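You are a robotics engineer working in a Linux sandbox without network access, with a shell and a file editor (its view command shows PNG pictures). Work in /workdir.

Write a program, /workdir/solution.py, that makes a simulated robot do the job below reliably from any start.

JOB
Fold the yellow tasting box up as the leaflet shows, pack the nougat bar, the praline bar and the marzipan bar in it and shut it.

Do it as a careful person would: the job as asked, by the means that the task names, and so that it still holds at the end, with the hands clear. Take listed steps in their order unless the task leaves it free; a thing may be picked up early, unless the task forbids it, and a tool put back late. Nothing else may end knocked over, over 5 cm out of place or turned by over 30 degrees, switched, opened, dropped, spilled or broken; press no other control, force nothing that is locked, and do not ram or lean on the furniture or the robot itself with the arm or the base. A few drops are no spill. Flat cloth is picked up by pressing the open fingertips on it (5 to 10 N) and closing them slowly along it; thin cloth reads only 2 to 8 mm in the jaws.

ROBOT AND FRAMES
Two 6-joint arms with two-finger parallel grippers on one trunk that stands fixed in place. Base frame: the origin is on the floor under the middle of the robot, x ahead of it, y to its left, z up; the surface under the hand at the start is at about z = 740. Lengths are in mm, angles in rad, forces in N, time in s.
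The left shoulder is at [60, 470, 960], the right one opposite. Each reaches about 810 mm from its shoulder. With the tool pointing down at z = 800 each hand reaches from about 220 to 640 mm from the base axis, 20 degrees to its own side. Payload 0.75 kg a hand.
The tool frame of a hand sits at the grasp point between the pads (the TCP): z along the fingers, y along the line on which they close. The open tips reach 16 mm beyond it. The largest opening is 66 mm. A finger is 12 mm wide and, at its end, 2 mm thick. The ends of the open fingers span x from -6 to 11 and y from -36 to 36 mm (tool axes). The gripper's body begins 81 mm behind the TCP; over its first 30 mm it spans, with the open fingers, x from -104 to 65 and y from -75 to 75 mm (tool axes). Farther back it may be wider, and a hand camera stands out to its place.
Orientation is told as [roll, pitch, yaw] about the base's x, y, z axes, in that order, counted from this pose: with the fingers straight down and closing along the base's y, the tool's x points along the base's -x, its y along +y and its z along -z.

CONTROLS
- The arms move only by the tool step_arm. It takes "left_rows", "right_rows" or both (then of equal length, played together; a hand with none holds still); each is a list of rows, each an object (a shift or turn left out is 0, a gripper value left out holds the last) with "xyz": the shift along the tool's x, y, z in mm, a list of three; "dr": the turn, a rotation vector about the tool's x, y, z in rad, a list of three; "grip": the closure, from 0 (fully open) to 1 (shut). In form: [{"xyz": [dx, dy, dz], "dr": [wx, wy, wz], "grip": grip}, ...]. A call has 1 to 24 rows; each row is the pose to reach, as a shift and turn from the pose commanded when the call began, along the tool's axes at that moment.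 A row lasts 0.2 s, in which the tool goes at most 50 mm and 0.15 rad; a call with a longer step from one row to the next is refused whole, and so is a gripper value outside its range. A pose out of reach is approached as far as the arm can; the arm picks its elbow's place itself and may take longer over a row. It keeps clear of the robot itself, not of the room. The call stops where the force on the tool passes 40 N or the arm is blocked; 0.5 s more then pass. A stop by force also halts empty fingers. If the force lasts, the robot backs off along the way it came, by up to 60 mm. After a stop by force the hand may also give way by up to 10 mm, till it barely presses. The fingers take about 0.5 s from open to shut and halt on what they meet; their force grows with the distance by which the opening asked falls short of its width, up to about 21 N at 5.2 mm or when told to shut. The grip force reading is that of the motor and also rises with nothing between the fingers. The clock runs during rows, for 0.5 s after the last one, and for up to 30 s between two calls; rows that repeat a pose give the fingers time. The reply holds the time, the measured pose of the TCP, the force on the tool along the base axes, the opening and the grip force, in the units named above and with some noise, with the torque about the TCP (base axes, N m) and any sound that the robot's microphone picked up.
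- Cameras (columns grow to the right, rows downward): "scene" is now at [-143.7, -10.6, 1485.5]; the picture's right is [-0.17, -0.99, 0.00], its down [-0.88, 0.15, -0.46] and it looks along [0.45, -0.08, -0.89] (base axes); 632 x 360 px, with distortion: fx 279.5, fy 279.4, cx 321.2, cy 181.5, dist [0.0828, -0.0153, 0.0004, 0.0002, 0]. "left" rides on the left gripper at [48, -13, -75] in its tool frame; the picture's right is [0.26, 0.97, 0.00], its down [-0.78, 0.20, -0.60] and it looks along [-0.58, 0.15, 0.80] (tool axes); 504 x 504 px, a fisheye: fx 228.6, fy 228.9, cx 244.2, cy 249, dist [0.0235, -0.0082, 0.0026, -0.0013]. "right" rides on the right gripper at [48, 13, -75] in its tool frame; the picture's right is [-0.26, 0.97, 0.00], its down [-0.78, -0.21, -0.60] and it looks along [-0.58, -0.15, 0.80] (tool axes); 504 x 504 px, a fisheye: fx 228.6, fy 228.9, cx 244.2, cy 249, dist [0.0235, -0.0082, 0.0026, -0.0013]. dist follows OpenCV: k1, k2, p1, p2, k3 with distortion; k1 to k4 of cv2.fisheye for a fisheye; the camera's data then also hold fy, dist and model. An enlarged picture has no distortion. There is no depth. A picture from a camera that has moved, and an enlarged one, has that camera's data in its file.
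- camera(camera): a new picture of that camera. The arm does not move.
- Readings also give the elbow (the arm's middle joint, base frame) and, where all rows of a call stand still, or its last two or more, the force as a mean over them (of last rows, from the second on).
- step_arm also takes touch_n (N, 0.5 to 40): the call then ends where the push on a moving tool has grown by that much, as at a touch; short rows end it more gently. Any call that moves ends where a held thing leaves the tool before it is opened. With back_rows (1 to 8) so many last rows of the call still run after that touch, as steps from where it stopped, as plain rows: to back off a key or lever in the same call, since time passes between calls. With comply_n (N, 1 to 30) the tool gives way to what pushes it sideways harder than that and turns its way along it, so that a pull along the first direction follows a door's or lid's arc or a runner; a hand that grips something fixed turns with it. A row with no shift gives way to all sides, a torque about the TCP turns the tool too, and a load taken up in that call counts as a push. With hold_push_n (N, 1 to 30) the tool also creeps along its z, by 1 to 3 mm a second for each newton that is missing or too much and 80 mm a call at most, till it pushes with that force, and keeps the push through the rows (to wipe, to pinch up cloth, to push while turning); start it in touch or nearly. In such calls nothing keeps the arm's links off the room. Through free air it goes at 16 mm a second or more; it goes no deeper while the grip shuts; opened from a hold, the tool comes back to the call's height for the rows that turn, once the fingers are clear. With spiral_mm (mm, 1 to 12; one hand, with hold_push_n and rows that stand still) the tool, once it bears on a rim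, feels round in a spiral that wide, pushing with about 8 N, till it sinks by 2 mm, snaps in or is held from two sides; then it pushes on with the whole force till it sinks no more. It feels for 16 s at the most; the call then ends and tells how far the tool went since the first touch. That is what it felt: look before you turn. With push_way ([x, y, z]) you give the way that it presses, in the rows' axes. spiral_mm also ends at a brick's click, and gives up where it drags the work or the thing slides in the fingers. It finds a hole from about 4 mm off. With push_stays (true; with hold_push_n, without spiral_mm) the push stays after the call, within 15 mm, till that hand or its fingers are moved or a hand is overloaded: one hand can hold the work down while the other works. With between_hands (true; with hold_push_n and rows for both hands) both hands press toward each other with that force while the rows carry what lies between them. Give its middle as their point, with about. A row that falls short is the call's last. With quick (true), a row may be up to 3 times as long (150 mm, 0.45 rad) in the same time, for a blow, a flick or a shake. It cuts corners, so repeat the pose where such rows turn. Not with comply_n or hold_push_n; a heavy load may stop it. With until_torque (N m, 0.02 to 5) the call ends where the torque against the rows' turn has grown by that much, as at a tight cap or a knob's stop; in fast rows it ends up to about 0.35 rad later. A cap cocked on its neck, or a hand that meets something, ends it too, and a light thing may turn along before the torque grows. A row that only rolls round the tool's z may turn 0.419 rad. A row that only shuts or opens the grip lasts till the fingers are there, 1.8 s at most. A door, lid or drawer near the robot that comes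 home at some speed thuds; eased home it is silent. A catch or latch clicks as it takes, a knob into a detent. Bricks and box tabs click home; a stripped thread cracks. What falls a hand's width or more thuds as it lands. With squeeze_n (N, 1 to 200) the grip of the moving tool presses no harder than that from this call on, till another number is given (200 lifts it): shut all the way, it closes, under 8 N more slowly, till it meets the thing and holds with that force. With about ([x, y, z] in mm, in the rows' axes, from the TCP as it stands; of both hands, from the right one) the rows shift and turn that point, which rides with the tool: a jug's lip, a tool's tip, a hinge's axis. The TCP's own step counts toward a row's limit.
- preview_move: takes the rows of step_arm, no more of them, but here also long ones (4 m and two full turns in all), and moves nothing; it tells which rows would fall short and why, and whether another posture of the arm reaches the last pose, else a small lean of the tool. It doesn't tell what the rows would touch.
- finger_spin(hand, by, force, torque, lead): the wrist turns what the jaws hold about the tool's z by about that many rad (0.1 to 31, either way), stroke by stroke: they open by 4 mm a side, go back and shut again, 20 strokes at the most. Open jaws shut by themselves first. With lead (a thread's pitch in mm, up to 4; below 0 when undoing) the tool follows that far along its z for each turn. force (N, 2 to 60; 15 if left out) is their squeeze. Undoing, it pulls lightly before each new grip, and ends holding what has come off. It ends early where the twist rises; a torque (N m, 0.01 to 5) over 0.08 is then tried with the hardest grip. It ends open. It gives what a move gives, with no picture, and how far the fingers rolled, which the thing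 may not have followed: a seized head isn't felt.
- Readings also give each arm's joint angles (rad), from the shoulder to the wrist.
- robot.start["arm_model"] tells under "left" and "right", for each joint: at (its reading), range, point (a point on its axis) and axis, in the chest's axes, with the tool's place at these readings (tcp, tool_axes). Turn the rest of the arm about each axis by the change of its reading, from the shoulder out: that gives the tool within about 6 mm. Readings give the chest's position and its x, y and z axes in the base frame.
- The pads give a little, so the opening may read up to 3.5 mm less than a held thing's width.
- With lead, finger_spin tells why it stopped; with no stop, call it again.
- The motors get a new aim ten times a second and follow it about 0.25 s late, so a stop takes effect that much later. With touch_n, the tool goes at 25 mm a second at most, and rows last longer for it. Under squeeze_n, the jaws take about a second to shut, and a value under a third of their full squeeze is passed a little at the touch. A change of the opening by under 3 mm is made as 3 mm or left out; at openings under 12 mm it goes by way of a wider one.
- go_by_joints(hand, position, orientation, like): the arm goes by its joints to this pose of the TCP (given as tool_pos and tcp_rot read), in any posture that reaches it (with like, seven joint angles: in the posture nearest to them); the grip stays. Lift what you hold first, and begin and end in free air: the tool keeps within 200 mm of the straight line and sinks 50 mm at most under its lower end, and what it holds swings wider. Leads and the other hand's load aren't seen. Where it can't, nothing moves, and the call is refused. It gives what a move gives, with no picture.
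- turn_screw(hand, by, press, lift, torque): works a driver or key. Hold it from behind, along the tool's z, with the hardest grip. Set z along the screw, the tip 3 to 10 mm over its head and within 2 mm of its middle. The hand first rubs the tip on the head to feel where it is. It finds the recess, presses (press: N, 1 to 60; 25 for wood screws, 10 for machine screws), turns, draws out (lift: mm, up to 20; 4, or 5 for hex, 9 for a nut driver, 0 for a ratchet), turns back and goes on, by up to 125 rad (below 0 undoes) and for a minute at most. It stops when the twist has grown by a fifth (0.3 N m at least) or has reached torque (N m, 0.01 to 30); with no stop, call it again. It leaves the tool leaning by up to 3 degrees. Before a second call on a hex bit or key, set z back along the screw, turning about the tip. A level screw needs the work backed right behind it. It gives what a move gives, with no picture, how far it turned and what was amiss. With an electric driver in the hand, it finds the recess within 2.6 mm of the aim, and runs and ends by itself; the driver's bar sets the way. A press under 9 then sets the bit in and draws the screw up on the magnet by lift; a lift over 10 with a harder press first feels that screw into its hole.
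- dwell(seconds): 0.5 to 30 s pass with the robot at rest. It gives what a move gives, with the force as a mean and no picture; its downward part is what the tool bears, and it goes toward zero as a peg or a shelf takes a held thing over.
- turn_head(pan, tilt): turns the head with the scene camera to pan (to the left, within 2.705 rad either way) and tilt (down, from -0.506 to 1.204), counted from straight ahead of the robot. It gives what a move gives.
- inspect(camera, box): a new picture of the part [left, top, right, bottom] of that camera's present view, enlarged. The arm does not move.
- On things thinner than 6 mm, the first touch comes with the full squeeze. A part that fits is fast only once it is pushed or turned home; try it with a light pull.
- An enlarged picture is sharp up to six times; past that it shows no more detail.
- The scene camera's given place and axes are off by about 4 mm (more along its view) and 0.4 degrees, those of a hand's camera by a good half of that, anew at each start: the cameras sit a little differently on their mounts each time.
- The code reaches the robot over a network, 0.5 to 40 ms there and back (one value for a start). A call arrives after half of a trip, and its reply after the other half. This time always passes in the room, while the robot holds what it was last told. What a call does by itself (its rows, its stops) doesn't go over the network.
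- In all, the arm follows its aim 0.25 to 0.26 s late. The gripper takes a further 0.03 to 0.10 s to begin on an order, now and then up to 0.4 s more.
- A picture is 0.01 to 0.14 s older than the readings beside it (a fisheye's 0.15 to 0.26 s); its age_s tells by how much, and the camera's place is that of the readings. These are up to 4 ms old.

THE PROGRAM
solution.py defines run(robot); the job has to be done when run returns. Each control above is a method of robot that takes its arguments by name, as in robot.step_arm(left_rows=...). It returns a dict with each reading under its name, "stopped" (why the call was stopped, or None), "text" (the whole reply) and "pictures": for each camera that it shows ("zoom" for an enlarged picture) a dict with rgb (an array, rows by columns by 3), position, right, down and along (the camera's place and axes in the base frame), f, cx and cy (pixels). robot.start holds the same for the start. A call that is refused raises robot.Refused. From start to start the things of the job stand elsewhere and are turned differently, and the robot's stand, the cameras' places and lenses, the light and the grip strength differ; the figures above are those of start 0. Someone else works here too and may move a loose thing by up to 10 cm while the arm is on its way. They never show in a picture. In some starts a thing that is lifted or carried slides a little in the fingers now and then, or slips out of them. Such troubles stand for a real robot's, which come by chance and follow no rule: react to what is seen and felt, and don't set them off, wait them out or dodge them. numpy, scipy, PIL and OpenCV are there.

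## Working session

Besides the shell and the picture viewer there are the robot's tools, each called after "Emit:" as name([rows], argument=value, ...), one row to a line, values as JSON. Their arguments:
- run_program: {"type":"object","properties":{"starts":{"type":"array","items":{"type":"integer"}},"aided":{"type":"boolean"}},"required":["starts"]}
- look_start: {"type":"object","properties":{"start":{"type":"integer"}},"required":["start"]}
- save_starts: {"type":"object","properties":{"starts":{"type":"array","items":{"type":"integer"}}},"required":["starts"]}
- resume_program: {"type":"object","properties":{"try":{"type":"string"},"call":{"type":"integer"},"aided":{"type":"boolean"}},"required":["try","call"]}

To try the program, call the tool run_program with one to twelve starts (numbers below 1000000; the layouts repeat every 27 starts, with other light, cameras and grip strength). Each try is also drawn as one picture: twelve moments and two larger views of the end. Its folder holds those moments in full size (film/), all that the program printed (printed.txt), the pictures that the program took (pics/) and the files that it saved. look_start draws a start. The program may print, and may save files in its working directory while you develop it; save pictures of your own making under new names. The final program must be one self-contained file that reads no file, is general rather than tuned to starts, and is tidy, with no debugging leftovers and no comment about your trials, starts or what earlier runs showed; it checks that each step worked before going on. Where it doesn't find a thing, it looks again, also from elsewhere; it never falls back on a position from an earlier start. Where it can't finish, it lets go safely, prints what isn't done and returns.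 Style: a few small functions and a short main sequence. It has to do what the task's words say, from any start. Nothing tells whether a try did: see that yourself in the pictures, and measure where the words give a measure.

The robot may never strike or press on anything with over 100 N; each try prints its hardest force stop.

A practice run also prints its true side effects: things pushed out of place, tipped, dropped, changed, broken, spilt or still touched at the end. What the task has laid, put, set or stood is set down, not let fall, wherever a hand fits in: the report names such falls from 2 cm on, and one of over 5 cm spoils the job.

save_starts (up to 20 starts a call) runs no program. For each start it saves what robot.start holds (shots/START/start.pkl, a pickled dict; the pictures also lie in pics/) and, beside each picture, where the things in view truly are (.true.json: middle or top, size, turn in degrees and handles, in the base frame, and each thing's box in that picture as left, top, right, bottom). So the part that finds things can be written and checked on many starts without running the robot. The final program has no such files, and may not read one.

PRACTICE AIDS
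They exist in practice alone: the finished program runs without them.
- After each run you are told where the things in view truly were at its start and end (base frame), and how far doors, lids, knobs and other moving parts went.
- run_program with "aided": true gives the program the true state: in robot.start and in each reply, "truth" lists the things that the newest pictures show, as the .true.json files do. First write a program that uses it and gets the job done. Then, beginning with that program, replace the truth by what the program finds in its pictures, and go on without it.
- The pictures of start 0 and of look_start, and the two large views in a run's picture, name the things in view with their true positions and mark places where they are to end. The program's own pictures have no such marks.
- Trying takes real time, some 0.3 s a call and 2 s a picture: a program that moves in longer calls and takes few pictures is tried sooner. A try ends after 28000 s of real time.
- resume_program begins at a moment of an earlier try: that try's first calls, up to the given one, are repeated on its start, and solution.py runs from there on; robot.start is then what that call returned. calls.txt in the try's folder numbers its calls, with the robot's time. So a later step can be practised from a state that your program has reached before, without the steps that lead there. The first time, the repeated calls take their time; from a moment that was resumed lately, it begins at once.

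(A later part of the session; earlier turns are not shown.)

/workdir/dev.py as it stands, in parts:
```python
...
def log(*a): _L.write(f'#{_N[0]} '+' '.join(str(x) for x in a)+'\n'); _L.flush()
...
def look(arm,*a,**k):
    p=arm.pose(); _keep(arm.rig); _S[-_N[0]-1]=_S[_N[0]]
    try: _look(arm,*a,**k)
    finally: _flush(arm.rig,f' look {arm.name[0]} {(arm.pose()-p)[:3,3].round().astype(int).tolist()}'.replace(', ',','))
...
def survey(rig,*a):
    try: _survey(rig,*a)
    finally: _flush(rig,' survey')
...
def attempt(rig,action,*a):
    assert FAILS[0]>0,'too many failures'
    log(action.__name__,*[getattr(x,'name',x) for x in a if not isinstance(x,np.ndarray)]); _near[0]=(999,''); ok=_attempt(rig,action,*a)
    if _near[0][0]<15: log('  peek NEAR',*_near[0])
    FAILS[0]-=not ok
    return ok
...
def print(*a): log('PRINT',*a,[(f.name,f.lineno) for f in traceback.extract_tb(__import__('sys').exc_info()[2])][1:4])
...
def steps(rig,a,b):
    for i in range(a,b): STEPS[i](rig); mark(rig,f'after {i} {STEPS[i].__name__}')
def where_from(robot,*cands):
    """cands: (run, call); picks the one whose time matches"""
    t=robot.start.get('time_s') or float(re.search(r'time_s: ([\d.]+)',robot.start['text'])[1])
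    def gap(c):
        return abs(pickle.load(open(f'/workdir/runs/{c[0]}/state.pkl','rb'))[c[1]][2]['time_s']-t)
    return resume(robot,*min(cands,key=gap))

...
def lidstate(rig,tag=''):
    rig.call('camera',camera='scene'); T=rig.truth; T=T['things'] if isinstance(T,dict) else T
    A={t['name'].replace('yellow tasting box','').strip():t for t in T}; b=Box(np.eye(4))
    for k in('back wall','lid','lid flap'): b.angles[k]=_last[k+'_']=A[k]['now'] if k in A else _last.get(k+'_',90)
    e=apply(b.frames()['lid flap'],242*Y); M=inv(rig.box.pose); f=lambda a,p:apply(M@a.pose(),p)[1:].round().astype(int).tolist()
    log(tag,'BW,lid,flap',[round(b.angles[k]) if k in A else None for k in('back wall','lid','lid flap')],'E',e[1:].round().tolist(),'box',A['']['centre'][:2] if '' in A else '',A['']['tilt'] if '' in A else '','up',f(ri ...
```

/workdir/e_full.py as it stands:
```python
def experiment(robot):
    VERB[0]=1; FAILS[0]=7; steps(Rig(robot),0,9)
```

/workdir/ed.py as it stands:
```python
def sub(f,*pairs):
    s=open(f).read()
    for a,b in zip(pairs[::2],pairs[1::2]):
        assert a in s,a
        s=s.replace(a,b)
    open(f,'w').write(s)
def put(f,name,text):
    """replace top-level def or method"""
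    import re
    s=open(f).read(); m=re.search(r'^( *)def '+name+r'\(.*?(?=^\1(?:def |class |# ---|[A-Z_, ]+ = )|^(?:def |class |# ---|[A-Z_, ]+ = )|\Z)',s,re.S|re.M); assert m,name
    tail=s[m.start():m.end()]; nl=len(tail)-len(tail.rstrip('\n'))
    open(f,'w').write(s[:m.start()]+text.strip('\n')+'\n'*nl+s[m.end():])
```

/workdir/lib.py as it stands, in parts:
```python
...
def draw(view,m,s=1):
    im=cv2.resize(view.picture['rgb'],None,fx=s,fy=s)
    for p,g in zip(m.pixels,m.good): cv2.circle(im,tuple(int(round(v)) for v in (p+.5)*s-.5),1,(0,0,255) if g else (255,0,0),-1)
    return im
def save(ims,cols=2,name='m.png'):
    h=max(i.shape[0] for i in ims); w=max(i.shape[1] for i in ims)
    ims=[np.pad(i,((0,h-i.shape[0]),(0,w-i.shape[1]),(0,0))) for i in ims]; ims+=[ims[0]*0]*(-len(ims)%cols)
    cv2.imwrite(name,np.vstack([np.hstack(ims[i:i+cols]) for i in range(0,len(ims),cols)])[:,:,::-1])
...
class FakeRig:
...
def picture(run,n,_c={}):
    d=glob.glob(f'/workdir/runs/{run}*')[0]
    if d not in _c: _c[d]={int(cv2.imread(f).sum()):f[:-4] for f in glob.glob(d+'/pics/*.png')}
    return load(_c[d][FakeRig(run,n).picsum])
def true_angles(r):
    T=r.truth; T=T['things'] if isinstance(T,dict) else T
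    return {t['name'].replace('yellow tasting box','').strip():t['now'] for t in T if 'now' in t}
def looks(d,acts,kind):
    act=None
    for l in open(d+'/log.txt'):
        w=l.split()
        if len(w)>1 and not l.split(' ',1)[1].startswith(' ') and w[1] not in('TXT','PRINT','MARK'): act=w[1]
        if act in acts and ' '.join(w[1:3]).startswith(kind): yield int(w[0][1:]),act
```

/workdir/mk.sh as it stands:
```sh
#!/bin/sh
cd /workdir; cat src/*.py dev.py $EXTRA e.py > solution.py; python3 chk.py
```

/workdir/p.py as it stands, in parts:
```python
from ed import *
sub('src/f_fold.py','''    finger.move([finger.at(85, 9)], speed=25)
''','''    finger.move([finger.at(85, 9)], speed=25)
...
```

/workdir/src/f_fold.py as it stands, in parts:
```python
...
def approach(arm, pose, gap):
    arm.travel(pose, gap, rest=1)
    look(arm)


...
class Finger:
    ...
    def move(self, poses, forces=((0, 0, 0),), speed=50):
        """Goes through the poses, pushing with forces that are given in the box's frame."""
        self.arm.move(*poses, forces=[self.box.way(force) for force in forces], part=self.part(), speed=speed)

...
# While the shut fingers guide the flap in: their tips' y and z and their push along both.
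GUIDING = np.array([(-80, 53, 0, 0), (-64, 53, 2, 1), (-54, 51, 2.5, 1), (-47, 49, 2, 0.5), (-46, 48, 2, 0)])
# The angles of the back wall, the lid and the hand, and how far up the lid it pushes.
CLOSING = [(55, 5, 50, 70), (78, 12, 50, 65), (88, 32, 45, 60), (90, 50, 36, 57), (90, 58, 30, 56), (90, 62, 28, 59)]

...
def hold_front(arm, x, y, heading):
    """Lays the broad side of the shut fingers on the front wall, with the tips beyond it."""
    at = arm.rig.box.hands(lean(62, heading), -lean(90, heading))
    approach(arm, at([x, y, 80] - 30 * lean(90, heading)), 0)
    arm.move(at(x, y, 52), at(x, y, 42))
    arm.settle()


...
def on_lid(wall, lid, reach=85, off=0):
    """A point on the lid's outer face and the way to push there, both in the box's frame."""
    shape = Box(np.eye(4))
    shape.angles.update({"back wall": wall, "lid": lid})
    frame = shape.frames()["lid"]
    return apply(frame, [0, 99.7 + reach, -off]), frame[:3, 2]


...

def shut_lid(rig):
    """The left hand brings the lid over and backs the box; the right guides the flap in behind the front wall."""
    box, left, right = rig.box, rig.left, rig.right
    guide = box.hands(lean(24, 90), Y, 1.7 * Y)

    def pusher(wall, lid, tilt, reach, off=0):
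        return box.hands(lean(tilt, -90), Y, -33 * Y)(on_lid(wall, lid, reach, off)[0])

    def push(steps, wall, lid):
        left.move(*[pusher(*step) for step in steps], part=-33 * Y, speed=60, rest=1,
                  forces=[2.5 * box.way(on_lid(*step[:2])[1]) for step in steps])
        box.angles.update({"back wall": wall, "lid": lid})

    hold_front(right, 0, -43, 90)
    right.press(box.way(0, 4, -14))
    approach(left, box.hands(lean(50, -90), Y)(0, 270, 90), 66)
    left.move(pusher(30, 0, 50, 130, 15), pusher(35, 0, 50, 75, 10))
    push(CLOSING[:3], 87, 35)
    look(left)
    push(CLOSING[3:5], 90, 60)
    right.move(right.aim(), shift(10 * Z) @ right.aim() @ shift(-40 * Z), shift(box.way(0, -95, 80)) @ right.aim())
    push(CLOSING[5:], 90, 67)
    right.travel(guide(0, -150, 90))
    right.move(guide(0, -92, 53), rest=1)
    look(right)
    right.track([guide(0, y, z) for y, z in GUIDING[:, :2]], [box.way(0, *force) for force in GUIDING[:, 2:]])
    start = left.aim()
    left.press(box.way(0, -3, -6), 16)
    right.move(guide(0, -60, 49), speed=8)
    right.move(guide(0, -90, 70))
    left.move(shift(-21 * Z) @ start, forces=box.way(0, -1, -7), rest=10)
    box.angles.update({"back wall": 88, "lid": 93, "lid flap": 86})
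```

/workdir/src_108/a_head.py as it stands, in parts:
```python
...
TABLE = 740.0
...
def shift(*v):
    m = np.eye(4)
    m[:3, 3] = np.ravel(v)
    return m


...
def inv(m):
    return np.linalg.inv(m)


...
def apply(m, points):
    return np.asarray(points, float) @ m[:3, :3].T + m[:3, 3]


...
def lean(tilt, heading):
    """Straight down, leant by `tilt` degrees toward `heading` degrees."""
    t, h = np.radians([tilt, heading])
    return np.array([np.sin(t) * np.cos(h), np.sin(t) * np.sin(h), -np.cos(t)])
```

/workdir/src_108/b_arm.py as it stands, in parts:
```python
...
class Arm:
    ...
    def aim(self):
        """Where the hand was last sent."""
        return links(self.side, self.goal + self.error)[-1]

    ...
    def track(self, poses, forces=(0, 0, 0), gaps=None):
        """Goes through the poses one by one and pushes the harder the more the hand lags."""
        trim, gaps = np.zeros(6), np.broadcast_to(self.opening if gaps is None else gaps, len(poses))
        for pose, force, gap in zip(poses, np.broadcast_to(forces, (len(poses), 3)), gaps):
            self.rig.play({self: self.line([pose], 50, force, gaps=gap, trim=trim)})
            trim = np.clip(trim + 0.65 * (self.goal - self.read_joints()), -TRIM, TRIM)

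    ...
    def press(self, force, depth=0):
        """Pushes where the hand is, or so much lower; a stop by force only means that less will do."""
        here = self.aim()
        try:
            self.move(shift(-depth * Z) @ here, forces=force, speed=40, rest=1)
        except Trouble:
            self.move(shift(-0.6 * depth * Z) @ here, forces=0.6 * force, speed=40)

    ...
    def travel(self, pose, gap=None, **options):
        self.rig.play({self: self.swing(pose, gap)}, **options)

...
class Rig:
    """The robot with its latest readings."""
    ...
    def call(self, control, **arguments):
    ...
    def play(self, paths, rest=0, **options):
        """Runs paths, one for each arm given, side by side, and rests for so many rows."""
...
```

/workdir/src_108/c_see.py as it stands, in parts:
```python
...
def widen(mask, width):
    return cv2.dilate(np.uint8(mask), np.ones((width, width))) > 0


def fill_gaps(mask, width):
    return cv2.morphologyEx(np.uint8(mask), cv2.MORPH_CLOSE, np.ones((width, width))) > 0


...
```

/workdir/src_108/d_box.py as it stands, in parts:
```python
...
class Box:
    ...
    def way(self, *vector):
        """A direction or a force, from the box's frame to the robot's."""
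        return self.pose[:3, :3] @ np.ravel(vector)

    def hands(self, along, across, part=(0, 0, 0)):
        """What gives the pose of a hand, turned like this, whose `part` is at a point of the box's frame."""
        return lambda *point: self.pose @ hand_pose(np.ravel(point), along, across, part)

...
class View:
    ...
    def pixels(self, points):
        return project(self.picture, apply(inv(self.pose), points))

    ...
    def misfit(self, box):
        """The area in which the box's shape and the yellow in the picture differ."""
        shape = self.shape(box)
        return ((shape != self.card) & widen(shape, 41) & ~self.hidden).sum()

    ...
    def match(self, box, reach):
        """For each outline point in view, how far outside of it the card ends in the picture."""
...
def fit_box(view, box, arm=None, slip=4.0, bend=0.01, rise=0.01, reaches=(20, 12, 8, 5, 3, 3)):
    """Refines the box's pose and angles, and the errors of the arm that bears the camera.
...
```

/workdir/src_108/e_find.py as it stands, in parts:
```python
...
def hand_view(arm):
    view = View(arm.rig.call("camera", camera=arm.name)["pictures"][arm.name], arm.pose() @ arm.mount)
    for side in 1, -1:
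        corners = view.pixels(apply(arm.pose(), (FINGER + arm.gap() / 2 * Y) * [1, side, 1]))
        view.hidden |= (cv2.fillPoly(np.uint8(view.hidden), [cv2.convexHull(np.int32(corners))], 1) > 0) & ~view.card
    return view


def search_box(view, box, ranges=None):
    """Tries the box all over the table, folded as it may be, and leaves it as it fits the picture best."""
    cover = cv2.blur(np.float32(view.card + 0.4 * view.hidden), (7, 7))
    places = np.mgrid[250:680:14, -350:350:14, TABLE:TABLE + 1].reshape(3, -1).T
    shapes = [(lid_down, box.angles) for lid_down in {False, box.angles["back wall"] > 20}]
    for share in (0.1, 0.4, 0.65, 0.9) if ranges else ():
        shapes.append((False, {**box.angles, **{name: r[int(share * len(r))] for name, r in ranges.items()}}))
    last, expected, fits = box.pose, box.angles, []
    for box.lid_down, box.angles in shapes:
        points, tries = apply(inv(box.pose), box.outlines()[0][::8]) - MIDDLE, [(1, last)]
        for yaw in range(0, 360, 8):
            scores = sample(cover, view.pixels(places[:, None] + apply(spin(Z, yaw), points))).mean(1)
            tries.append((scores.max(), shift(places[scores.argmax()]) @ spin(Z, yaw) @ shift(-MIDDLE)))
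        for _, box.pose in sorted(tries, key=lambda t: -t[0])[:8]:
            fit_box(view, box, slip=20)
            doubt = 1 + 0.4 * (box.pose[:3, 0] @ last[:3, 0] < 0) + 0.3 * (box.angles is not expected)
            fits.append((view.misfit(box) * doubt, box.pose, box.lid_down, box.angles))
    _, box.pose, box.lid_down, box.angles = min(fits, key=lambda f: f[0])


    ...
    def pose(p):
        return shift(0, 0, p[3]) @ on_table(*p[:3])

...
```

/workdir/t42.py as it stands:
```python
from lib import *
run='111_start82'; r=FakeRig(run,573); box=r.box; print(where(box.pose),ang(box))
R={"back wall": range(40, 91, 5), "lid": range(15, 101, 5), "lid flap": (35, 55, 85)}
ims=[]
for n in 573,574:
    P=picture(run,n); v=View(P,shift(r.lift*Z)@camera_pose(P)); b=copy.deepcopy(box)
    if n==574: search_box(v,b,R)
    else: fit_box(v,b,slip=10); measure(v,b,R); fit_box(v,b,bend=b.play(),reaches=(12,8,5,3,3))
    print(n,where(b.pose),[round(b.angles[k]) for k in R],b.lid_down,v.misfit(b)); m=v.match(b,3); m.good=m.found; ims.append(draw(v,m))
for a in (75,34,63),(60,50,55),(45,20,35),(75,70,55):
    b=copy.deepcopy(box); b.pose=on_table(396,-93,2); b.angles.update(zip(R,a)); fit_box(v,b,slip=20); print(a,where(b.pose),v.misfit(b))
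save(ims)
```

View /workdir/m.png

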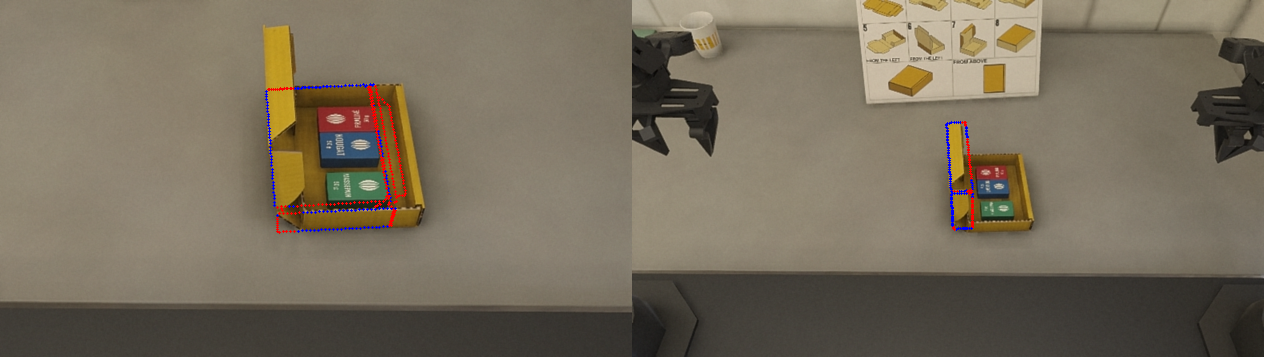

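```bash
cd /workdir; python3 - <<'E'
from ed import *
sub('src/e_find.py','{False, box.angles["back wall"] > 20}','{False, box.angles["back wall"] > 20 > box.angles["lid"]}','(0.1, 0.4, 0.65, 0.9)','(0.1, 0.25, 0.4, 0.65, 0.9)')
sub('src/f_fold.py','''GUIDING = np.array([(-80, 53, 0, 0), (-64, 53, 2, 1), (-54, 51, 2.5, 1), (-47, 49, 2, 0.5), (-46, 48, 2, 0)])''',
'''GUIDING = np.array([(-80, 54, 0, 0), (-64, 54, 2, 1), (-55, 51, 2.5, 1), (-49, 48, 2, 0.5), (-48, 46, 2, 0)])''',
'''CLOSING = [(55, 5, 50, 70), (78, 12, 50, 65), (88, 32, 45, 60), (90, 50, 36, 57), (90, 58, 30, 56), (90, 62, 28, 59)]''',
'''CLOSING = [(55, 5, 50, 68), (78, 12, 50, 62), (88, 32, 48, 57), (90, 50, 42, 54), (90, 58, 39, 55), (90, 63, 37, 55)]''')
put('src/f_fold.py','shut_lid','''
def shut_lid(rig):
    """The left hand brings the lid over and backs the box; the right guides the flap in behind the front wall.

    The flap's edge clings to the guiding finger, which therefore works up and down until the lid has sunk.
    """
    box, left, right = rig.box, rig.left, rig.right
    guide, bent = box.hands(lean(24, 90), Y, 1.7 * Y), max(35, box.angles["lid"] + 10)

    def pusher(wall, lid, tilt, reach, off=0):
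        return box.hands(lean(tilt, -90), Y, -33 * Y)(on_lid(wall, lid, reach, off)[0])

    def push(steps, force=2.5, rest=1):
        left.move(*[pusher(*step) for step in steps], part=-33 * Y, speed=60, rest=rest,
                  forces=[force * box.way(on_lid(*step[:2])[1]) for step in steps])
        lid = max(steps[-1][1] + 2, bent)
        box.angles.update({"back wall": sum(steps[-1][:2]) + 2 - lid, "lid": lid})

    hold_front(right, 0, -43, 90)
    right.press(box.way(0, 4, -14))
    approach(left, box.hands(lean(50, -90), Y)(0, 270, 90), 66)
    left.move(pusher(30, 0, 50, 130, 15), pusher(35, 0, 50, 75, 10))
    push(CLOSING[:3])
    look(left)
    push(CLOSING[3:5])
    right.move(right.aim(), shift(10 * Z) @ right.aim() @ shift(-40 * Z), shift(box.way(0, -95, 80)) @ right.aim())
    push(CLOSING[5:])
    right.travel(guide(0, -150, 90))
    right.move(guide(0, -92, 53), rest=1)
    look(right)
    right.track([guide(0, y, z) for y, z in GUIDING[:, :2]], [box.way(0, *force) for force in GUIDING[:, 2:]])
    push([(90, 80, 28, 57)], 6)
    for _ in range(5):
        if apply(left.pose(), -33 * Y)[2] < TABLE + 47:
            break
        right.move(guide(-4, -48, 57), guide(4, -48, 42), forces=box.way(0, 2, 0), speed=40)
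    right.move(guide(0, -60, 49), speed=15)
    right.move(guide(0, -90, 70))
    push([(90, 87, 24, 60)], 7, 10)
    box.angles.update({"back wall": 87, "lid": 94, "lid flap": 85})
''')
E
python3 t42.py | tail -6
cat >> dev.py <<'E'
_play=Rig.play; WATCH=[0]
def _pl(rig,*a,**k):
    _play(rig,*a,**k)
    if WATCH[0] and 'shut_lid' in [f.name for f in traceback.extract_stack()] and rig.box.angles['lid']>30: lidstate(rig,'   w')
Rig.play=_pl
E
cat > e.py <<'E'
def experiment(robot):
    rig=where_from(robot,('111_start83',564),('111_start83',593),('111_start82',544),('111_start87',537),('111_start87',566),('109_start61',581),('109_start61',614)); WATCH[0]=1
    R={"back wall": range(40, 91, 5), "lid": range(15, 101, 5), "lid flap": (35, 55, 85)}
    if rig.box.angles['lid']>20: survey(rig,R)
    attempt(rig,shut_lid); survey(rig,R); lidstate(rig,'end')
E
./mk.sh; cat > ls.sh <<'E'
for r in "$@"; do echo == $r; cut -d' ' -f2- runs/$r*/log.txt | tr -d ',' | sed 's/\.0//g; s/BWlidflap//; s/  */ /g' | uniq | cut -c1-200; done
E
chmod +x ls.sh
```

```text
573 [399.8 -65.7   3.2] [90, 89, 35] False 4547
574 [401.  -94.3   2.9] [50, 35, 35] False 563
(75, 34, 63) [401.3 -94.5   2.9] 2461
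(60, 50, 55) [400.5 -94.3   2.9] 1982
(45, 20, 35) [402.2 -94.5   2.7] 2744
(75, 70, 55) [399.1 -94.    2.4] 2043
```

Emit:
resume_program(try="111_start82", call=544, aided=true)

```text
start 82: the program ran to its end; ended at 868 s after 0 calls; force stops 0; side effects: none; picture: runs/113_start82/film.png
truly, at the start (base frame, mm): yellow tasting box middle [389.0, 81.0, 741.0], turned 157.0 degrees; nougat bar middle [358.0, -293.0, 750.0], turned 175.0 degrees; yellow tasting box inside top [389.0, 79.0, 743.0], turned 157.0 degrees; praline bar middle [468.0, -255.0, 750.0], turned -18.0 degrees; marzipan bar middle [407.0, 328.0, 750.0], turned 24.0 degrees; yellow tasting box left lid wing middle [411.0, -100.0, 741.0], turned to 0.0 degrees (shut 90.0, open 0.0); yellow tasting box lid flap middle [302.0, -128.0, 741.0], turned to 0.0 degrees (shut 90.0, open 0.0); yellow tasting box lid middle [329.0, -63.0, 741.0], turned to -0.0 degrees (shut 90.0, open 0.0); yellow tasting box left back ear middle [450.0, -31.0, 741.0], turned to 0.0 degrees (shut 90.0, open 0.0); yellow tasting box back wall middle [358.0, 7.0, 741.0], turned to -0.0 degrees (shut 90.0, open 0.0); yellow tasting box right lid wing middle [245.0, -30.0, 741.0], turned to 0.0 degrees (shut 90.0, open 0.0); yellow tasting box left side middle [482.0, 42.0, 741.0], turned to 0.0 degrees (shut 90.0, open 0.0); yellow tasting box right front ear middle [328.0, 194.0, 741.0], turned to 0.0 degrees (shut 90.0, open 0.0); yellow tasting box right side middle [297.0, 119.0, 741.0], turned to 0.0 degrees (shut 90.0, open 0.0); yellow tasting box right back ear middle [266.0, 46.0, 741.0], turned to 0.0 degrees (shut 90.0, open 0.0); yellow tasting box front wall middle [420.0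, 155.0, 741.0], turned to -0.0 degrees (shut 90.0, open 0.0)
truly, at the end (base frame, mm): yellow tasting box middle [384.0, -50.0, 741.0], turned -1.0 degrees; nougat bar middle [394.0, -47.0, 753.0], turned 179.0 degrees; yellow tasting box inside top [384.0, -48.0, 743.0], turned -1.0 degrees; praline bar middle [430.0, -48.0, 753.0], turned -1.0 degrees; marzipan bar middle [341.0, -50.0, 753.0], turned 179.0 degrees; yellow tasting box lid flap middle [386.0, 130.0, 845.0], turned to 62.0 degrees (shut 90.0, open 0.0); yellow tasting box left lid wing middle [310.0, 82.0, 809.0], turned to 97.3 degrees (shut 90.0, open 0.0); yellow tasting box lid middle [385.0, 87.0, 797.0], turned to 0.1 degrees (shut 90.0, open 0.0); yellow tasting box wall top middle [383.0, -108.0, 780.0], turned to 72.3 degrees (shut 90.0, open 0.0); yellow tasting box left front ear middle [324.0, -108.0, 761.0], turned to 89.5 degrees (shut 90.0, open 0.0); yellow tasting box front wall middle [383.0, -112.0, 760.0], turned to 89.5 degrees (shut 90.0, open 0.0); yellow tasting box inner wall middle [383.0, -105.0, 762.0], turned to 106.1 degrees (shut 90.0, open 0.0); yellow tasting box right lid wing middle [463.0, 80.0, 809.0], turned to 87.7 degrees (shut 90.0, open 0.0); yellow tasting box right front ear middle [443.0, -109.0, 761.0], turned to 89.5 degrees (shut 90.0, open 0.0); yellow tasting box left side middle [302.0, -49.0, 760.0], turned to 87.7 degrees (shut 90.0, open 0.0); yellow tasting box back wall middle [385.0, 27.0, 753.0], turned to 36.4 degrees (shut 90.0, open 0.0)
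truly, parts that move: yellow tasting box left lid wing turns from 90 (shut) to 0 (open) degrees: 0 at the start, 0 to 165.6 on the way, 97.3 at the end; yellow tasting box lid flap turns from 90 (shut) to 0 (open) degrees: 0 at the start, 0 to 108 on the way, 62 at the end; yellow tasting box lid turns from 90 (shut) to 0 (open) degrees: -0 at the start, -0.1 to 9.7 on the way, 0.1 at the end; yellow tasting box left back ear turns from 90 (shut) to 0 (open) degrees: 0 at the start, -11.7 to 151.5 on the way, 84.9 at the end; yellow tasting box back wall turns from 90 (shut) to 0 (open) degrees: -0 at the start, -0.8 to 39.7 on the way, 36.4 at the end; yellow tasting box right lid wing turns from 90 (shut) to 0 (open) degrees: 0 at the start, 0 to 150.3 on the way, 87.7 at the end; yellow tasting box left side turns from 90 (shut) to 0 (open) degrees: 0 at the start, -0.1 to 139.6 on the way, 87.7 at the end; yellow tasting box right front ear turns from 90 (shut) to 0 (open) degrees: 0 at the start, -7.2 to 146.7 on the way, 89.5 at the end
```

Emit:
resume_program(try="111_start87", call=566, aided=true)

```text
start 87: the program ran to its end; ended at 917 s after 1 calls; force stops 0; side effects: none; picture: runs/114_start87/film.png
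truly, at the start (base frame, mm): yellow tasting box middle [438.0, -33.0, 741.0], turned 10.0 degrees; nougat bar middle [528.0, -225.0, 750.0], turned 128.0 degrees; yellow tasting box inside top [438.0, -31.0, 743.0], turned 10.0 degrees; praline bar middle [471.0, -372.0, 750.0], turned -108.0 degrees; marzipan bar middle [472.0, 383.0, 750.0], turned 103.0 degrees; yellow tasting box left lid wing middle [322.0, 107.0, 741.0], turned to 0.0 degrees (shut 90.0, open 0.0); yellow tasting box left back ear middle [326.0, 29.0, 741.0], turned to 0.0 degrees (shut 90.0, open 0.0); yellow tasting box left front ear middle [353.0, -129.0, 741.0], turned to 0.0 degrees (shut 90.0, open 0.0); yellow tasting box lid middle [412.0, 120.0, 741.0], turned to -0.0 degrees (shut 90.0, open 0.0); yellow tasting box back wall middle [424.0, 46.0, 741.0], turned to -0.0 degrees (shut 90.0, open 0.0); yellow tasting box inner wall middle [459.0, -155.0, 741.0], turned to 0.0 degrees (shut 90.0, open 0.0); yellow tasting box wall top middle [455.0, -133.0, 741.0], turned to -0.0 degrees (shut 90.0, open 0.0); yellow tasting box front wall middle [452.0, -112.0, 741.0], turned to -0.0 degrees (shut 90.0, open 0.0); yellow tasting box lid flap middle [400.0, 190.0, 741.0], turned to 0.0 degrees (shut 90.0, open 0.0); yellow tasting box left side middle [339.0, -50.0, 741.0], turned to 0.0 degrees (shut 90.0, open 0.0); yellow tasting box right lid wing middle [500.0, 138.0, 741.0], turned to 0.0 degrees (shut 90.0, open 0.0)
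truly, at the end (base frame, mm): yellow tasting box middle [390.0, -61.0, 741.0], turned -1.0 degrees; nougat bar middle [392.0, -53.0, 753.0], turned -178.0 degrees; yellow tasting box inside top [390.0, -60.0, 743.0], turned -1.0 degrees; praline bar middle [434.0, -60.0, 753.0], turned -1.0 degrees; marzipan bar middle [344.0, -60.0, 753.0], turned 179.0 degrees; yellow tasting box wall top middle [389.0, -120.0, 779.0], turned to 83.6 degrees (shut 90.0, open 0.0); yellow tasting box left front ear middle [330.0, -119.0, 760.0], turned to 89.4 degrees (shut 90.0, open 0.0); yellow tasting box front wall middle [389.0, -123.0, 760.0], turned to 89.2 degrees (shut 90.0, open 0.0); yellow tasting box inner wall middle [389.0, -116.0, 761.0], turned to 95.2 degrees (shut 90.0, open 0.0); yellow tasting box left side middle [308.0, -60.0, 760.0], turned to 88.5 degrees (shut 90.0, open 0.0); yellow tasting box lid flap middle [391.0, -5.0, 891.0], turned to 45.5 degrees (shut 90.0, open 0.0); yellow tasting box lid middle [391.0, 15.0, 827.0], turned to 46.9 degrees (shut 90.0, open 0.0); yellow tasting box left lid wing middle [314.0, 2.0, 827.0], turned to 93.0 degrees (shut 90.0, open 0.0)
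truly, parts that move: yellow tasting box left lid wing turns from 90 (shut) to 0 (open) degrees: 0 at the start, -0.1 to 159.3 on the way, 93 at the end; yellow tasting box left back ear turns from 90 (shut) to 0 (open) degrees: 0 at the start, -0.6 to 145.6 on the way, 87.6 at the end; yellow tasting box left front ear turns from 90 (shut) to 0 (open) degrees: 0 at the start, -0.7 to 153.9 on the way, 89.4 at the end; yellow tasting box lid turns from 90 (shut) to 0 (open) degrees: -0 at the start, -0.2 to 89.4 on the way, 46.9 at the end; yellow tasting box back wall turns from 90 (shut) to 0 (open) degrees: -0 at the start, -0.1 to 90.7 on the way, 72.4 at the end; yellow tasting box inner wall turns from 90 (shut) to 0 (open) degrees: 0 at the start, 0 to 124.9 on the way, 95.2 at the end; yellow tasting box wall top turns from 90 (shut) to 0 (open) degrees: -0 at the start, -0 to 85.5 on the way, 83.6 at the end; yellow tasting box front wall turns from 90 (shut) to 0 (open) degrees: -0 at the start, -0 to 90.8 on the way, 89.2 at the end
```

```bash
cd /workdir; ./ls.sh 113 114
```

```text
== 113
shut_lid
EXC [('experiment' 1761) ('attempt' 1687) ('attempt' 1445) ('park' 824) ('_pl' 1754) ('_p' 1744) ('_p' 1744) ('_p' 1744) ('_p' 1744) ('_p' 1744) ('_p' 1744) ('_p' 1744) ('_p' 1744) ('_p' 1744) ('_p' 1
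== 114
 survey 07 390-61-1 d(-271) WT=84 LFE=89 FW=89 IW=95 RFE=89 LS=88 flap=46/35 lid=47 LLW=93
shut_lid
EXC [('experiment' 1761) ('attempt' 1687) ('attempt' 1445) ('park' 824) ('_pl' 1754) ('_p' 1744) ('_p' 1744) ('_p' 1744) ('_p' 1744) ('_p' 1744) ('_p' 1744) ('_p' 1744) ('_p' 1744) ('_p' 1744) ('_p' 1
```

```bash
cd /workdir; python3 - <<'E'
from ed import *
sub('dev.py','''_play=Rig.play; WATCH=[0]
def _pl(rig,*a,**k):
    _play(rig,*a,**k)''','''_play2=Rig.play; WATCH=[0]
def _pl(rig,*a,**k):
    _play2(rig,*a,**k)''')
E
sed -i 's/s\/\\.0\/\/g/s\/\\.0\\b\/\/g/' ls.sh; cp e.py e_shut.py; cp e_full.py e.py; ./mk.sh; python3 mock.py | tail -2; cp e_shut.py e.py; ./mk.sh
```

```text
#525 MARK after 8 shut t 767.9000000000011 real 36
```

Emit:
resume_program(try="111_start82", call=544, aided=true)

```text
start 82: the program ran to its end; ended at 915 s after 32 calls; force stops 0; side effects: none; picture: runs/115_start82/film.png
truly, at the start (base frame, mm): yellow tasting box middle [389.0, 81.0, 741.0], turned 157.0 degrees; nougat bar middle [358.0, -293.0, 750.0], turned 175.0 degrees; yellow tasting box inside top [389.0, 79.0, 743.0], turned 157.0 degrees; praline bar middle [468.0, -255.0, 750.0], turned -18.0 degrees; marzipan bar middle [407.0, 328.0, 750.0], turned 24.0 degrees; yellow tasting box left lid wing middle [411.0, -100.0, 741.0], turned to 0.0 degrees (shut 90.0, open 0.0); yellow tasting box lid flap middle [302.0, -128.0, 741.0], turned to 0.0 degrees (shut 90.0, open 0.0); yellow tasting box lid middle [329.0, -63.0, 741.0], turned to -0.0 degrees (shut 90.0, open 0.0); yellow tasting box left back ear middle [450.0, -31.0, 741.0], turned to 0.0 degrees (shut 90.0, open 0.0); yellow tasting box back wall middle [358.0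, 7.0, 741.0], turned to -0.0 degrees (shut 90.0, open 0.0); yellow tasting box right lid wing middle [245.0, -30.0, 741.0], turned to 0.0 degrees (shut 90.0, open 0.0); yellow tasting box left side middle [482.0, 42.0, 741.0], turned to 0.0 degrees (shut 90.0, open 0.0); yellow tasting box right front ear middle [328.0, 194.0, 741.0], turned to 0.0 degrees (shut 90.0, open 0.0); yellow tasting box right side middle [297.0, 119.0, 741.0], turned to 0.0 degrees (shut 90.0, open 0.0); yellow tasting box right back ear middle [266.0, 46.0, 741.0], turned to 0.0 degrees (shut 90.0, open 0.0); yellow tasting box front wall middle [420.0, 155.0, 741.0], turned to -0.0 degrees (shut 90.0, open 0.0)
truly, at the end (base frame, mm): yellow tasting box middle [385.0, -58.0, 741.0], turned 1.0 degrees; nougat bar middle [396.0, -55.0, 753.0], turned 180.0 degrees; yellow tasting box inside top [385.0, -56.0, 743.0], turned 1.0 degrees; praline bar middle [432.0, -55.0, 753.0], turned 0.0 degrees; marzipan bar middle [342.0, -59.0, 753.0], turned 180.0 degrees; yellow tasting box wall top middle [386.0, -117.0, 779.0], turned to 80.7 degrees (shut 90.0, open 0.0); yellow tasting box front wall middle [386.0, -120.0, 760.0], turned to 89.2 degrees (shut 90.0, open 0.0); yellow tasting box inner wall middle [386.0, -113.0, 761.0], turned to 98.1 degrees (shut 90.0, open 0.0); yellow tasting box lid flap middle [384.0, 17.0, 891.0], turned to 59.8 degrees (shut 90.0, open 0.0); yellow tasting box lid middle [384.0, 28.0, 827.0], turned to 37.8 degrees (shut 90.0, open 0.0); yellow tasting box left lid wing middle [309.0, 14.0, 830.0], turned to 97.2 degrees (shut 90.0, open 0.0); yellow tasting box left side middle [303.0, -59.0, 760.0], turned to 88.1 degrees (shut 90.0, open 0.0);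 yellow tasting box right lid wing middle [462.0, 16.0, 830.0], turned to 87.7 degrees (shut 90.0, open 0.0); yellow tasting box right side middle [468.0, -57.0, 760.0], turned to 88.2 degrees (shut 90.0, open 0.0); yellow tasting box back wall middle [385.0, 15.0, 756.0], turned to 51.0 degrees (shut 90.0, open 0.0)
truly, parts that move: yellow tasting box left lid wing turns from 90 (shut) to 0 (open) degrees: 0 at the start, 0 to 97.3 on the way, 97.2 at the end; yellow tasting box lid flap turns from 90 (shut) to 0 (open) degrees: 0 at the start, 0 to 62 on the way, 59.8 at the end; yellow tasting box lid turns from 90 (shut) to 0 (open) degrees: -0 at the start, -0 to 66.6 on the way, 37.8 at the end; yellow tasting box left back ear turns from 90 (shut) to 0 (open) degrees: 0 at the start, 0 to 90.6 on the way, 87.8 at the end; yellow tasting box back wall turns from 90 (shut) to 0 (open) degrees: -0 at the start, -0 to 90.7 on the way, 51 at the end; yellow tasting box right lid wing turns from 90 (shut) to 0 (open) degrees: 0 at the start, 0 to 87.7 on the way, 87.7 at the end; yellow tasting box left side turns from 90 (shut) to 0 (open) degrees: 0 at the start, 0 to 88.1 on the way, 88.1 at the end; yellow tasting box right front ear turns from 90 (shut) to 0 (open) degrees: 0 at the start, 0 to 89.5 on the way, 89.4 at the end
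```

Emit:
resume_program(try="111_start87", call=566, aided=true)

```text
start 87: the program ran to its end; ended at 978 s after 41 calls; force stops 0; side effects: none; picture: runs/116_start87/film.png
truly, at the start (base frame, mm): yellow tasting box middle [438.0, -33.0, 741.0], turned 10.0 degrees; nougat bar middle [528.0, -225.0, 750.0], turned 128.0 degrees; yellow tasting box inside top [438.0, -31.0, 743.0], turned 10.0 degrees; praline bar middle [471.0, -372.0, 750.0], turned -108.0 degrees; marzipan bar middle [472.0, 383.0, 750.0], turned 103.0 degrees; yellow tasting box left lid wing middle [322.0, 107.0, 741.0], turned to 0.0 degrees (shut 90.0, open 0.0); yellow tasting box left back ear middle [326.0, 29.0, 741.0], turned to 0.0 degrees (shut 90.0, open 0.0); yellow tasting box left front ear middle [353.0, -129.0, 741.0], turned to 0.0 degrees (shut 90.0, open 0.0); yellow tasting box lid middle [412.0, 120.0, 741.0], turned to -0.0 degrees (shut 90.0, open 0.0); yellow tasting box back wall middle [424.0, 46.0, 741.0], turned to -0.0 degrees (shut 90.0, open 0.0); yellow tasting box inner wall middle [459.0, -155.0, 741.0], turned to 0.0 degrees (shut 90.0, open 0.0); yellow tasting box wall top middle [455.0, -133.0, 741.0], turned to -0.0 degrees (shut 90.0, open 0.0); yellow tasting box front wall middle [452.0, -112.0, 741.0], turned to -0.0 degrees (shut 90.0, open 0.0); yellow tasting box lid flap middle [400.0, 190.0, 741.0], turned to 0.0 degrees (shut 90.0, open 0.0); yellow tasting box left side middle [339.0, -50.0, 741.0], turned to 0.0 degrees (shut 90.0, open 0.0); yellow tasting box right lid wing middle [500.0, 138.0, 741.0], turned to 0.0 degrees (shut 90.0, open 0.0)
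truly, at the end (base frame, mm): yellow tasting box middle [391.0, -74.0, 741.0], turned 0.0 degrees; nougat bar middle [394.0, -65.0, 753.0], turned -178.0 degrees; yellow tasting box inside top [391.0, -72.0, 743.0], turned 0.0 degrees; praline bar middle [436.0, -72.0, 753.0], turned -1.0 degrees; marzipan bar middle [346.0, -73.0, 753.0], turned 180.0 degrees; yellow tasting box wall top middle [391.0, -132.0, 779.0], turned to 90.3 degrees (shut 90.0, open 0.0); yellow tasting box front wall middle [391.0, -136.0, 760.0], turned to 89.1 degrees (shut 90.0, open 0.0); yellow tasting box inner wall middle [391.0, -128.0, 760.0], turned to 88.6 degrees (shut 90.0, open 0.0); yellow tasting box left side middle [309.0, -73.0, 760.0], turned to 89.0 degrees (shut 90.0, open 0.0); yellow tasting box lid flap middle [392.0, -18.0, 891.0], turned to 45.5 degrees (shut 90.0, open 0.0); yellow tasting box left lid wing middle [315.0, -11.0, 827.0], turned to 93.0 degrees (shut 90.0, open 0.0); yellow tasting box lid middle [392.0, 2.0, 827.0], turned to 46.9 degrees (shut 90.0, open 0.0); yellow tasting box right side middle [473.0, -74.0, 760.0], turned to 89.0 degrees (shut 90.0, open 0.0)
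truly, parts that move: yellow tasting box left lid wing turns from 90 (shut) to 0 (open) degrees: 0 at the start, 0 to 93 on the way, 93 at the end; yellow tasting box left back ear turns from 90 (shut) to 0 (open) degrees: 0 at the start, 0 to 90.5 on the way, 87 at the end; yellow tasting box left front ear turns from 90 (shut) to 0 (open) degrees: 0 at the start, 0 to 89.4 on the way, 89.4 at the end; yellow tasting box lid turns from 90 (shut) to 0 (open) degrees: -0 at the start, -0 to 56.3 on the way, 46.9 at the end; yellow tasting box back wall turns from 90 (shut) to 0 (open) degrees: -0 at the start, -0 to 90.7 on the way, 63.7 at the end; yellow tasting box inner wall turns from 90 (shut) to 0 (open) degrees: 0 at the start, 0 to 95.2 on the way, 88.6 at the end; yellow tasting box wall top turns from 90 (shut) to 0 (open) degrees: -0 at the start, -0 to 90.3 on the way, 90.3 at the end; yellow tasting box front wall turns from 90 (shut) to 0 (open) degrees: -0 at the start, -0 to 90.8 on the way, 89.1 at the end
```

```bash
cd /workdir; ./ls.sh 115 116
```

```text
== 115
shut_lid
 look r [-2-3-9] 0.07 384-50-1 d(3-2-0) WT=72/88 FW=90 IW=106/91 RFE=90 LS=88 RS=88 LBE=85 RBE=84 BW=36 LLW=97
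 look l [-27-11] 0.02 383-500 d(2-40) WT=78/88 IW=100/91 flap=62 RLW=88
 look l [-5-40] 0.02 382-500 d(3-2-0) WT=80/88 IW=99/91 lid=42 BW=91 LBE=90 RBE=90
 w [91 63 62] E [-65 73] box [382 -51] 0 up [16 67] low [68 26] [20 10] guide [-43 34] [-2 20]
 w [91 62 60] E [-65 76] box [384 -54] 0 up [14 68] low [66 27] [9 6] guide [-138 121] [4 -8]
 w [91 66 60] E [-67 67] box [385 -55] 0 up [11 64] low [64 24] [12 6] guide [-139 122] [3 -8]
 w [91 66 60] E [-67 66] box [385 -56] 0 up [11 64] low [64 24] [11 6] guide [-149 92] [-1 -6]
 w [91 66 60] E [-67 66] box [385 -56] 0 up [11 64] low [64 24] [10 5] guide [-91 53] [-6 4]
 look r [000] 0.12! 385-561 d(04-1) flap=60/66 lid=66 WT=81/88 IW=98/91 LFE=89
PRINT shut_lid: the box is not as it was [('shut_lid' 1266) ('look' 1677) ('look' 749)]
 survey 0.07 385-581 d(6-2-0) WT=81/88 IW=98/91 lid=38/45 BW=51
end [51 38 60] E [63 160] box [385 -58] 0 up [425 241] low [491 241] [-4 2] guide [-339 245] [2 1]
== 116
 survey 0.07 390-61-1 d(-271) WT=84 FW=89 IW=95 LS=88 flap=46/33 lid=47 LLW=93/100
shut_lid
 w [None 47 46] E [-51 116] box [390 -61] 0 up [419 245] low [485 245] [-3 2] guide [-74 77] [-5 5]
 look r [5011] 0.02 390-61-1 d(-1110) RS=88 flap=46/39 RLW=95 LLW=93/100 LBE=85 RBE=85
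 w [52 47 None] E [45 161] box [390 -61] 0 up [415 245] low [481 245] [-3 2] guide [-44 39] [-3 7]
 w [52 47 None] E [45 161] box [389 -62] 0 up [415 245] low [481 245] [-3 2] guide [-44 36] [1 21]
 w [51 47 None] E [46 161] box [389 -62] 0 up [249 113] low [291 63] [3 4] guide [-44 36] [0 20]
 look l [552] 0.02 389-62-1 d(080) WT=88 BW=51 LLW=93/100
 w [51 47 None] E [46 161] box [388 -62] 0 up [160 55] low [203 5] [5 6] guide [-40 36] [0 21]
 w [76 56 46] E [-34 124] box [388 -62] 0 up [30 90] low [74 41] [10 8] guide [-40 36] [0 20]
 look l [-4-20] 0.03 388-62-1 d(38-0) IW=91 lid=56/63 BW=76/69 LLW=93/100 flap=46/39
 w [91 50 46] E [-56 109] box [389 -63] 0 up [9 84] low [60 42] [19 21] guide [-41 35] [-2 22]
 w [91 50 46] E [-56 109] box [390 -65] 0 up [9 84] low [59 42] [11 18] guide [-135 123] [3 -8]
 w [91 52 46] E [-58 106] box [391 -67] 0 up [5 83] low [57 42] [13 19] guide [-136 123] [4 -7]
 w [90 52 46] E [-58 106] box [391 -67] 0 up [5 83] low [57 42] [8 18] guide [-149 92] [-0 -6]
 w [90 52 46] E [-58 106] box [392 -67] 0 up [5 83] low [57 42] [9 18] guide [-92 53] [-6 4]
 look r [000] 0.38! 392-67-2 d(-1131) lid=52/65 BW=90 flap=46/39 LBE=90 LLW=93/100 RBE=90 LFE=89
PRINT shut_lid: the box is not as it was [('shut_lid' 1266) ('look' 1677) ('look' 749)]
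 survey 0.26! 0.05 391-740 d(-280) flap=46/37 LLW=93/100 lid=47
end [None 47 46] E [-51 116] box [391 -74] 0 up [430 244] low [496 244] [-3 1] guide [-331 246] [3 1]
```

```bash
cd /workdir; cat > t43.py <<'E'
from lib import *
def views(pats,kind='look r',idx=1):
  for pat in pats:
    for d in sorted(glob.glob(f'runs/{pat}*')):
      L=[n for n,a in looks(d,['shut_lid'],kind)]
      if len(L)>idx: yield d[5:],L[idx]
def prep(run,n,name):
    r=FakeRig(run,-n); P=picture(run,n); arm=getattr(r,name); r.reply=FakeRig(run,n).reply
    r.call=lambda *a,**k:{'pictures':{name:P}}
    return r,arm,true_angles(FakeRig(run,n))
def score(view,box):
    shape, m = view.shape(box), view.match(box, 5)
    spots, good = tuple(np.int32(m.pixels.round()).T[::-1]), m.found & (np.abs(m.misses) < 2.5)
    free = widen(~shape, 13)[spots] & (good | ~widen(view.hidden & ~fill_gaps(view.card, 15), 9)[spots])
    return round(good[free].sum() / (free.sum() + 1),2), round(view.misfit(box) / ((shape & view.card).sum() + 1),2)
if __name__=='__main__':
  C=[(run,n,*prep(run,n,'right')) for run,n in views(sys.argv[1:])]
  pickle.dump([(run,n,r.call()['pictures']['right']) for run,n,r,a,A in C],open('shut_r.pkl','wb'))
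  ims=[]
  for run,n,r,arm,A in C:
    v=hand_view(arm); fit_box(v,r.box,arm,4,r.box.play(),reaches=(30, 20, 12, 8, 5, 3, 3)); s=score(v,r.box)
    print(run,s,end='; ')
    if s[0]<0.6+1.5*s[1] and len(ims)<4: m=v.match(r.box,3); m.good=m.found; im=draw(v,m); im[(v.shape(r.box)!=v.card)&~v.hidden&widen(v.shape(r.box),41)]=(0,255,0); ims.append(im)
  save(ims,4)
E
python3 t43.py 115 111 109
```

```text
115_start82 (np.float64(0.18), np.float64(0.12)); 111_start108 (np.float64(0.96), np.float64(0.02)); 111_start111 (np.float64(0.94), np.float64(0.01)); 111_start113 (np.float64(0.94), np.float64(0.03)); 111_start115 (np.float64(0.98), np.float64(0.02)); 111_start118 (np.float64(0.97), np.float64(0.02)); 111_start121 (np.float64(0.9), np.float64(0.02)); 111_start82 (np.float64(0.96), np.float64(0.04)); 111_start83 (np.float64(0.95), np.float64(0.04)); 111_start85 (np.float64(0.96), np.float64(0.03)); 111_start87 (np.float64(0.96), np.float64(0.05)); 111_start90 (np.float64(0.92), np.float64(0.05)); 111_start93 (np.float64(0.66), np.float64(0.12)); 109_start58 (np.float64(0.87), np.float64(0.04)); 109_start61 (np.float64(0.98), np.float64(0.03)); 109_start62 (np.float64(0.87), np.float64(0.02)); 109_start81 (np.float64(0.96), np.float64(0.02)); 109_start84 (np.float64(0.88), np.float64(0.02)); 109_start86 (np.float64(0.81), np.float64(0.03)); 109_start88 (np.float64(0.98), np.float64(0.03)); 109_start89 (np.float64(0.95), np.float64(0.02)); 109_start91 (np.float64(0.96), np.float64(0.02)); 109_start92 (np.float64(0.92), np.float64(0.01)); 109_start94 (np.float64(0.83), np.float64(0.04)); 
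```

View /workdir/m.png

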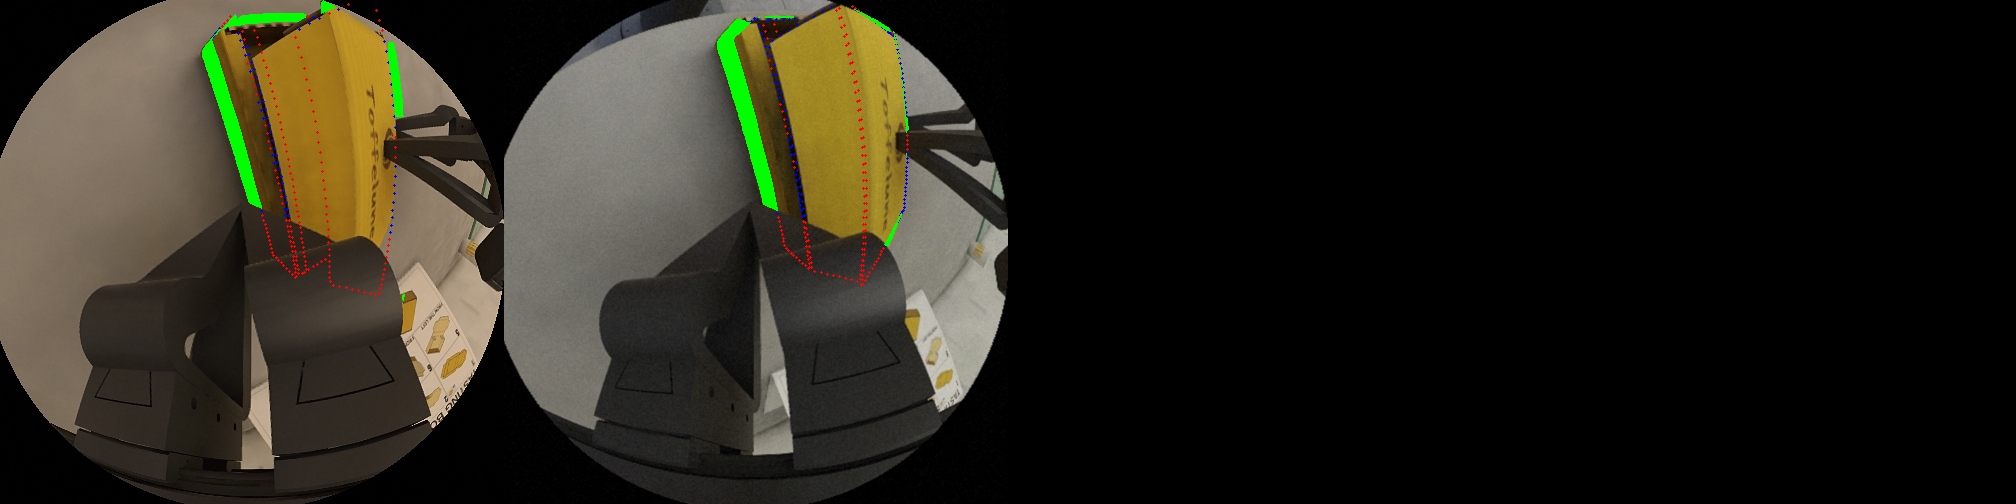

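```bash
cd /workdir; nproc; cat > t44.py <<'E'
from t43 import *
from multiprocessing import Pool
cv2.setNumThreads(1)
ACTS=['slide','fold_side','fold_ear','raise_front','lock_front','raise_back','bend_on_lid','put_in','shut_lid']
def one(d):
    out=[]; run=d[5:]
    for name in 'left','right':
        for n,act in looks(d,ACTS,'look '+name[0]):
            r,arm,A=prep(run,n,name); v=hand_view(arm); b=r.box; before=arm.error,b.pose,dict(b.angles); res=[]
            for nudge in 0*X,7*X,-7*X,7*Y,-7*Y:
                arm.error,b.pose,b.angles=before[0],shift(nudge)@before[1],dict(before[2]); v.pose=arm.pose()@arm.mount
                try: fit_box(v,b,arm,4,b.play(),reaches=(30, 20, 12, 8, 5, 3, 3)); s=score(v,b)
                except Trouble: s=(0,1)
                res.append((s[0]-1.5*s[1],(inv(b.pose)@arm.pose())[:3,3]))
                if res[0][0]>0.85: break
            out.append((run,n,act,name,res))
    return out
if __name__=='__main__':
    D=[d for p in sys.argv[1:] for d in sorted(glob.glob(f'runs/{p}*'))]
    with Pool(6) as p: R=sum(p.map(one,D),[])
    pickle.dump(R,open('t44.pkl','wb'))
    q=np.array([r[4][0][0] for r in R]); print(len(q),np.histogram(q,[-2,.45,.6,.7,.8,.85,.9,1.1])[0])
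    for run,n,act,name,res in R:
        best=max(res,key=lambda x:x[0])
        if best[0]>res[0][0]+0.08 or res[0][0]<0.6: print(run,n,act,name,[round(float(x[0]),2) for x in res],best[1]-res[0][1])
E
OMP_NUM_THREADS=1 timeout 570 python3 t44.py 115 111
```

```text
2
554 [  1   9   3  20  32 102 387]
115_start82 566 shut_lid right [0.0, 0.03, -0.04, 0.06, 0.91] [-7.7 11.7 -8.8]
111_start108 507 slide right [0.56, 0.57, 0.96, 0.55, 0.55] [-0.4  5.  -0.7]
111_start111 543 shut_lid left [0.47, 0.57, 0.47, 0.36, 0.75] [ 0.8 10.3  1. ]
111_start111 524 slide right [0.55, 0.55, 0.95, 0.54, 0.55] [-0.6  5.1 -1. ]
111_start113 492 slide right [0.56, 0.56, 0.95, 0.55, 0.56] [-0.4  4.9 -1. ]
111_start121 535 slide right [0.55, 0.57, 0.93, 0.57, 0.55] [ 0.   5.8 -1. ]
111_start82 551 shut_lid left [0.76, 0.76, 0.75, 0.84, 0.78] [ 0.8 -7.3  0.4]
111_start82 532 slide right [0.58, 0.58, 0.57, 0.56, 0.57] [0. 0. 0.]
111_start83 552 slide right [0.57, 0.59, 0.95, 0.59, 0.58] [-0.2  4.9 -0.6]
111_start87 573 shut_lid left [0.77, 0.85, 0.77, 0.73, 0.95] [ 3.2 15.  -1.7]
111_start87 528 slide right [0.56, 0.56, 0.95, 0.56, 0.56] [ 0.   5.  -0.5]
111_start93 578 shut_lid right [0.48, 0.41, 0.48, 0.15, 0.93] [-2.5 11.7 -1.5]
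```

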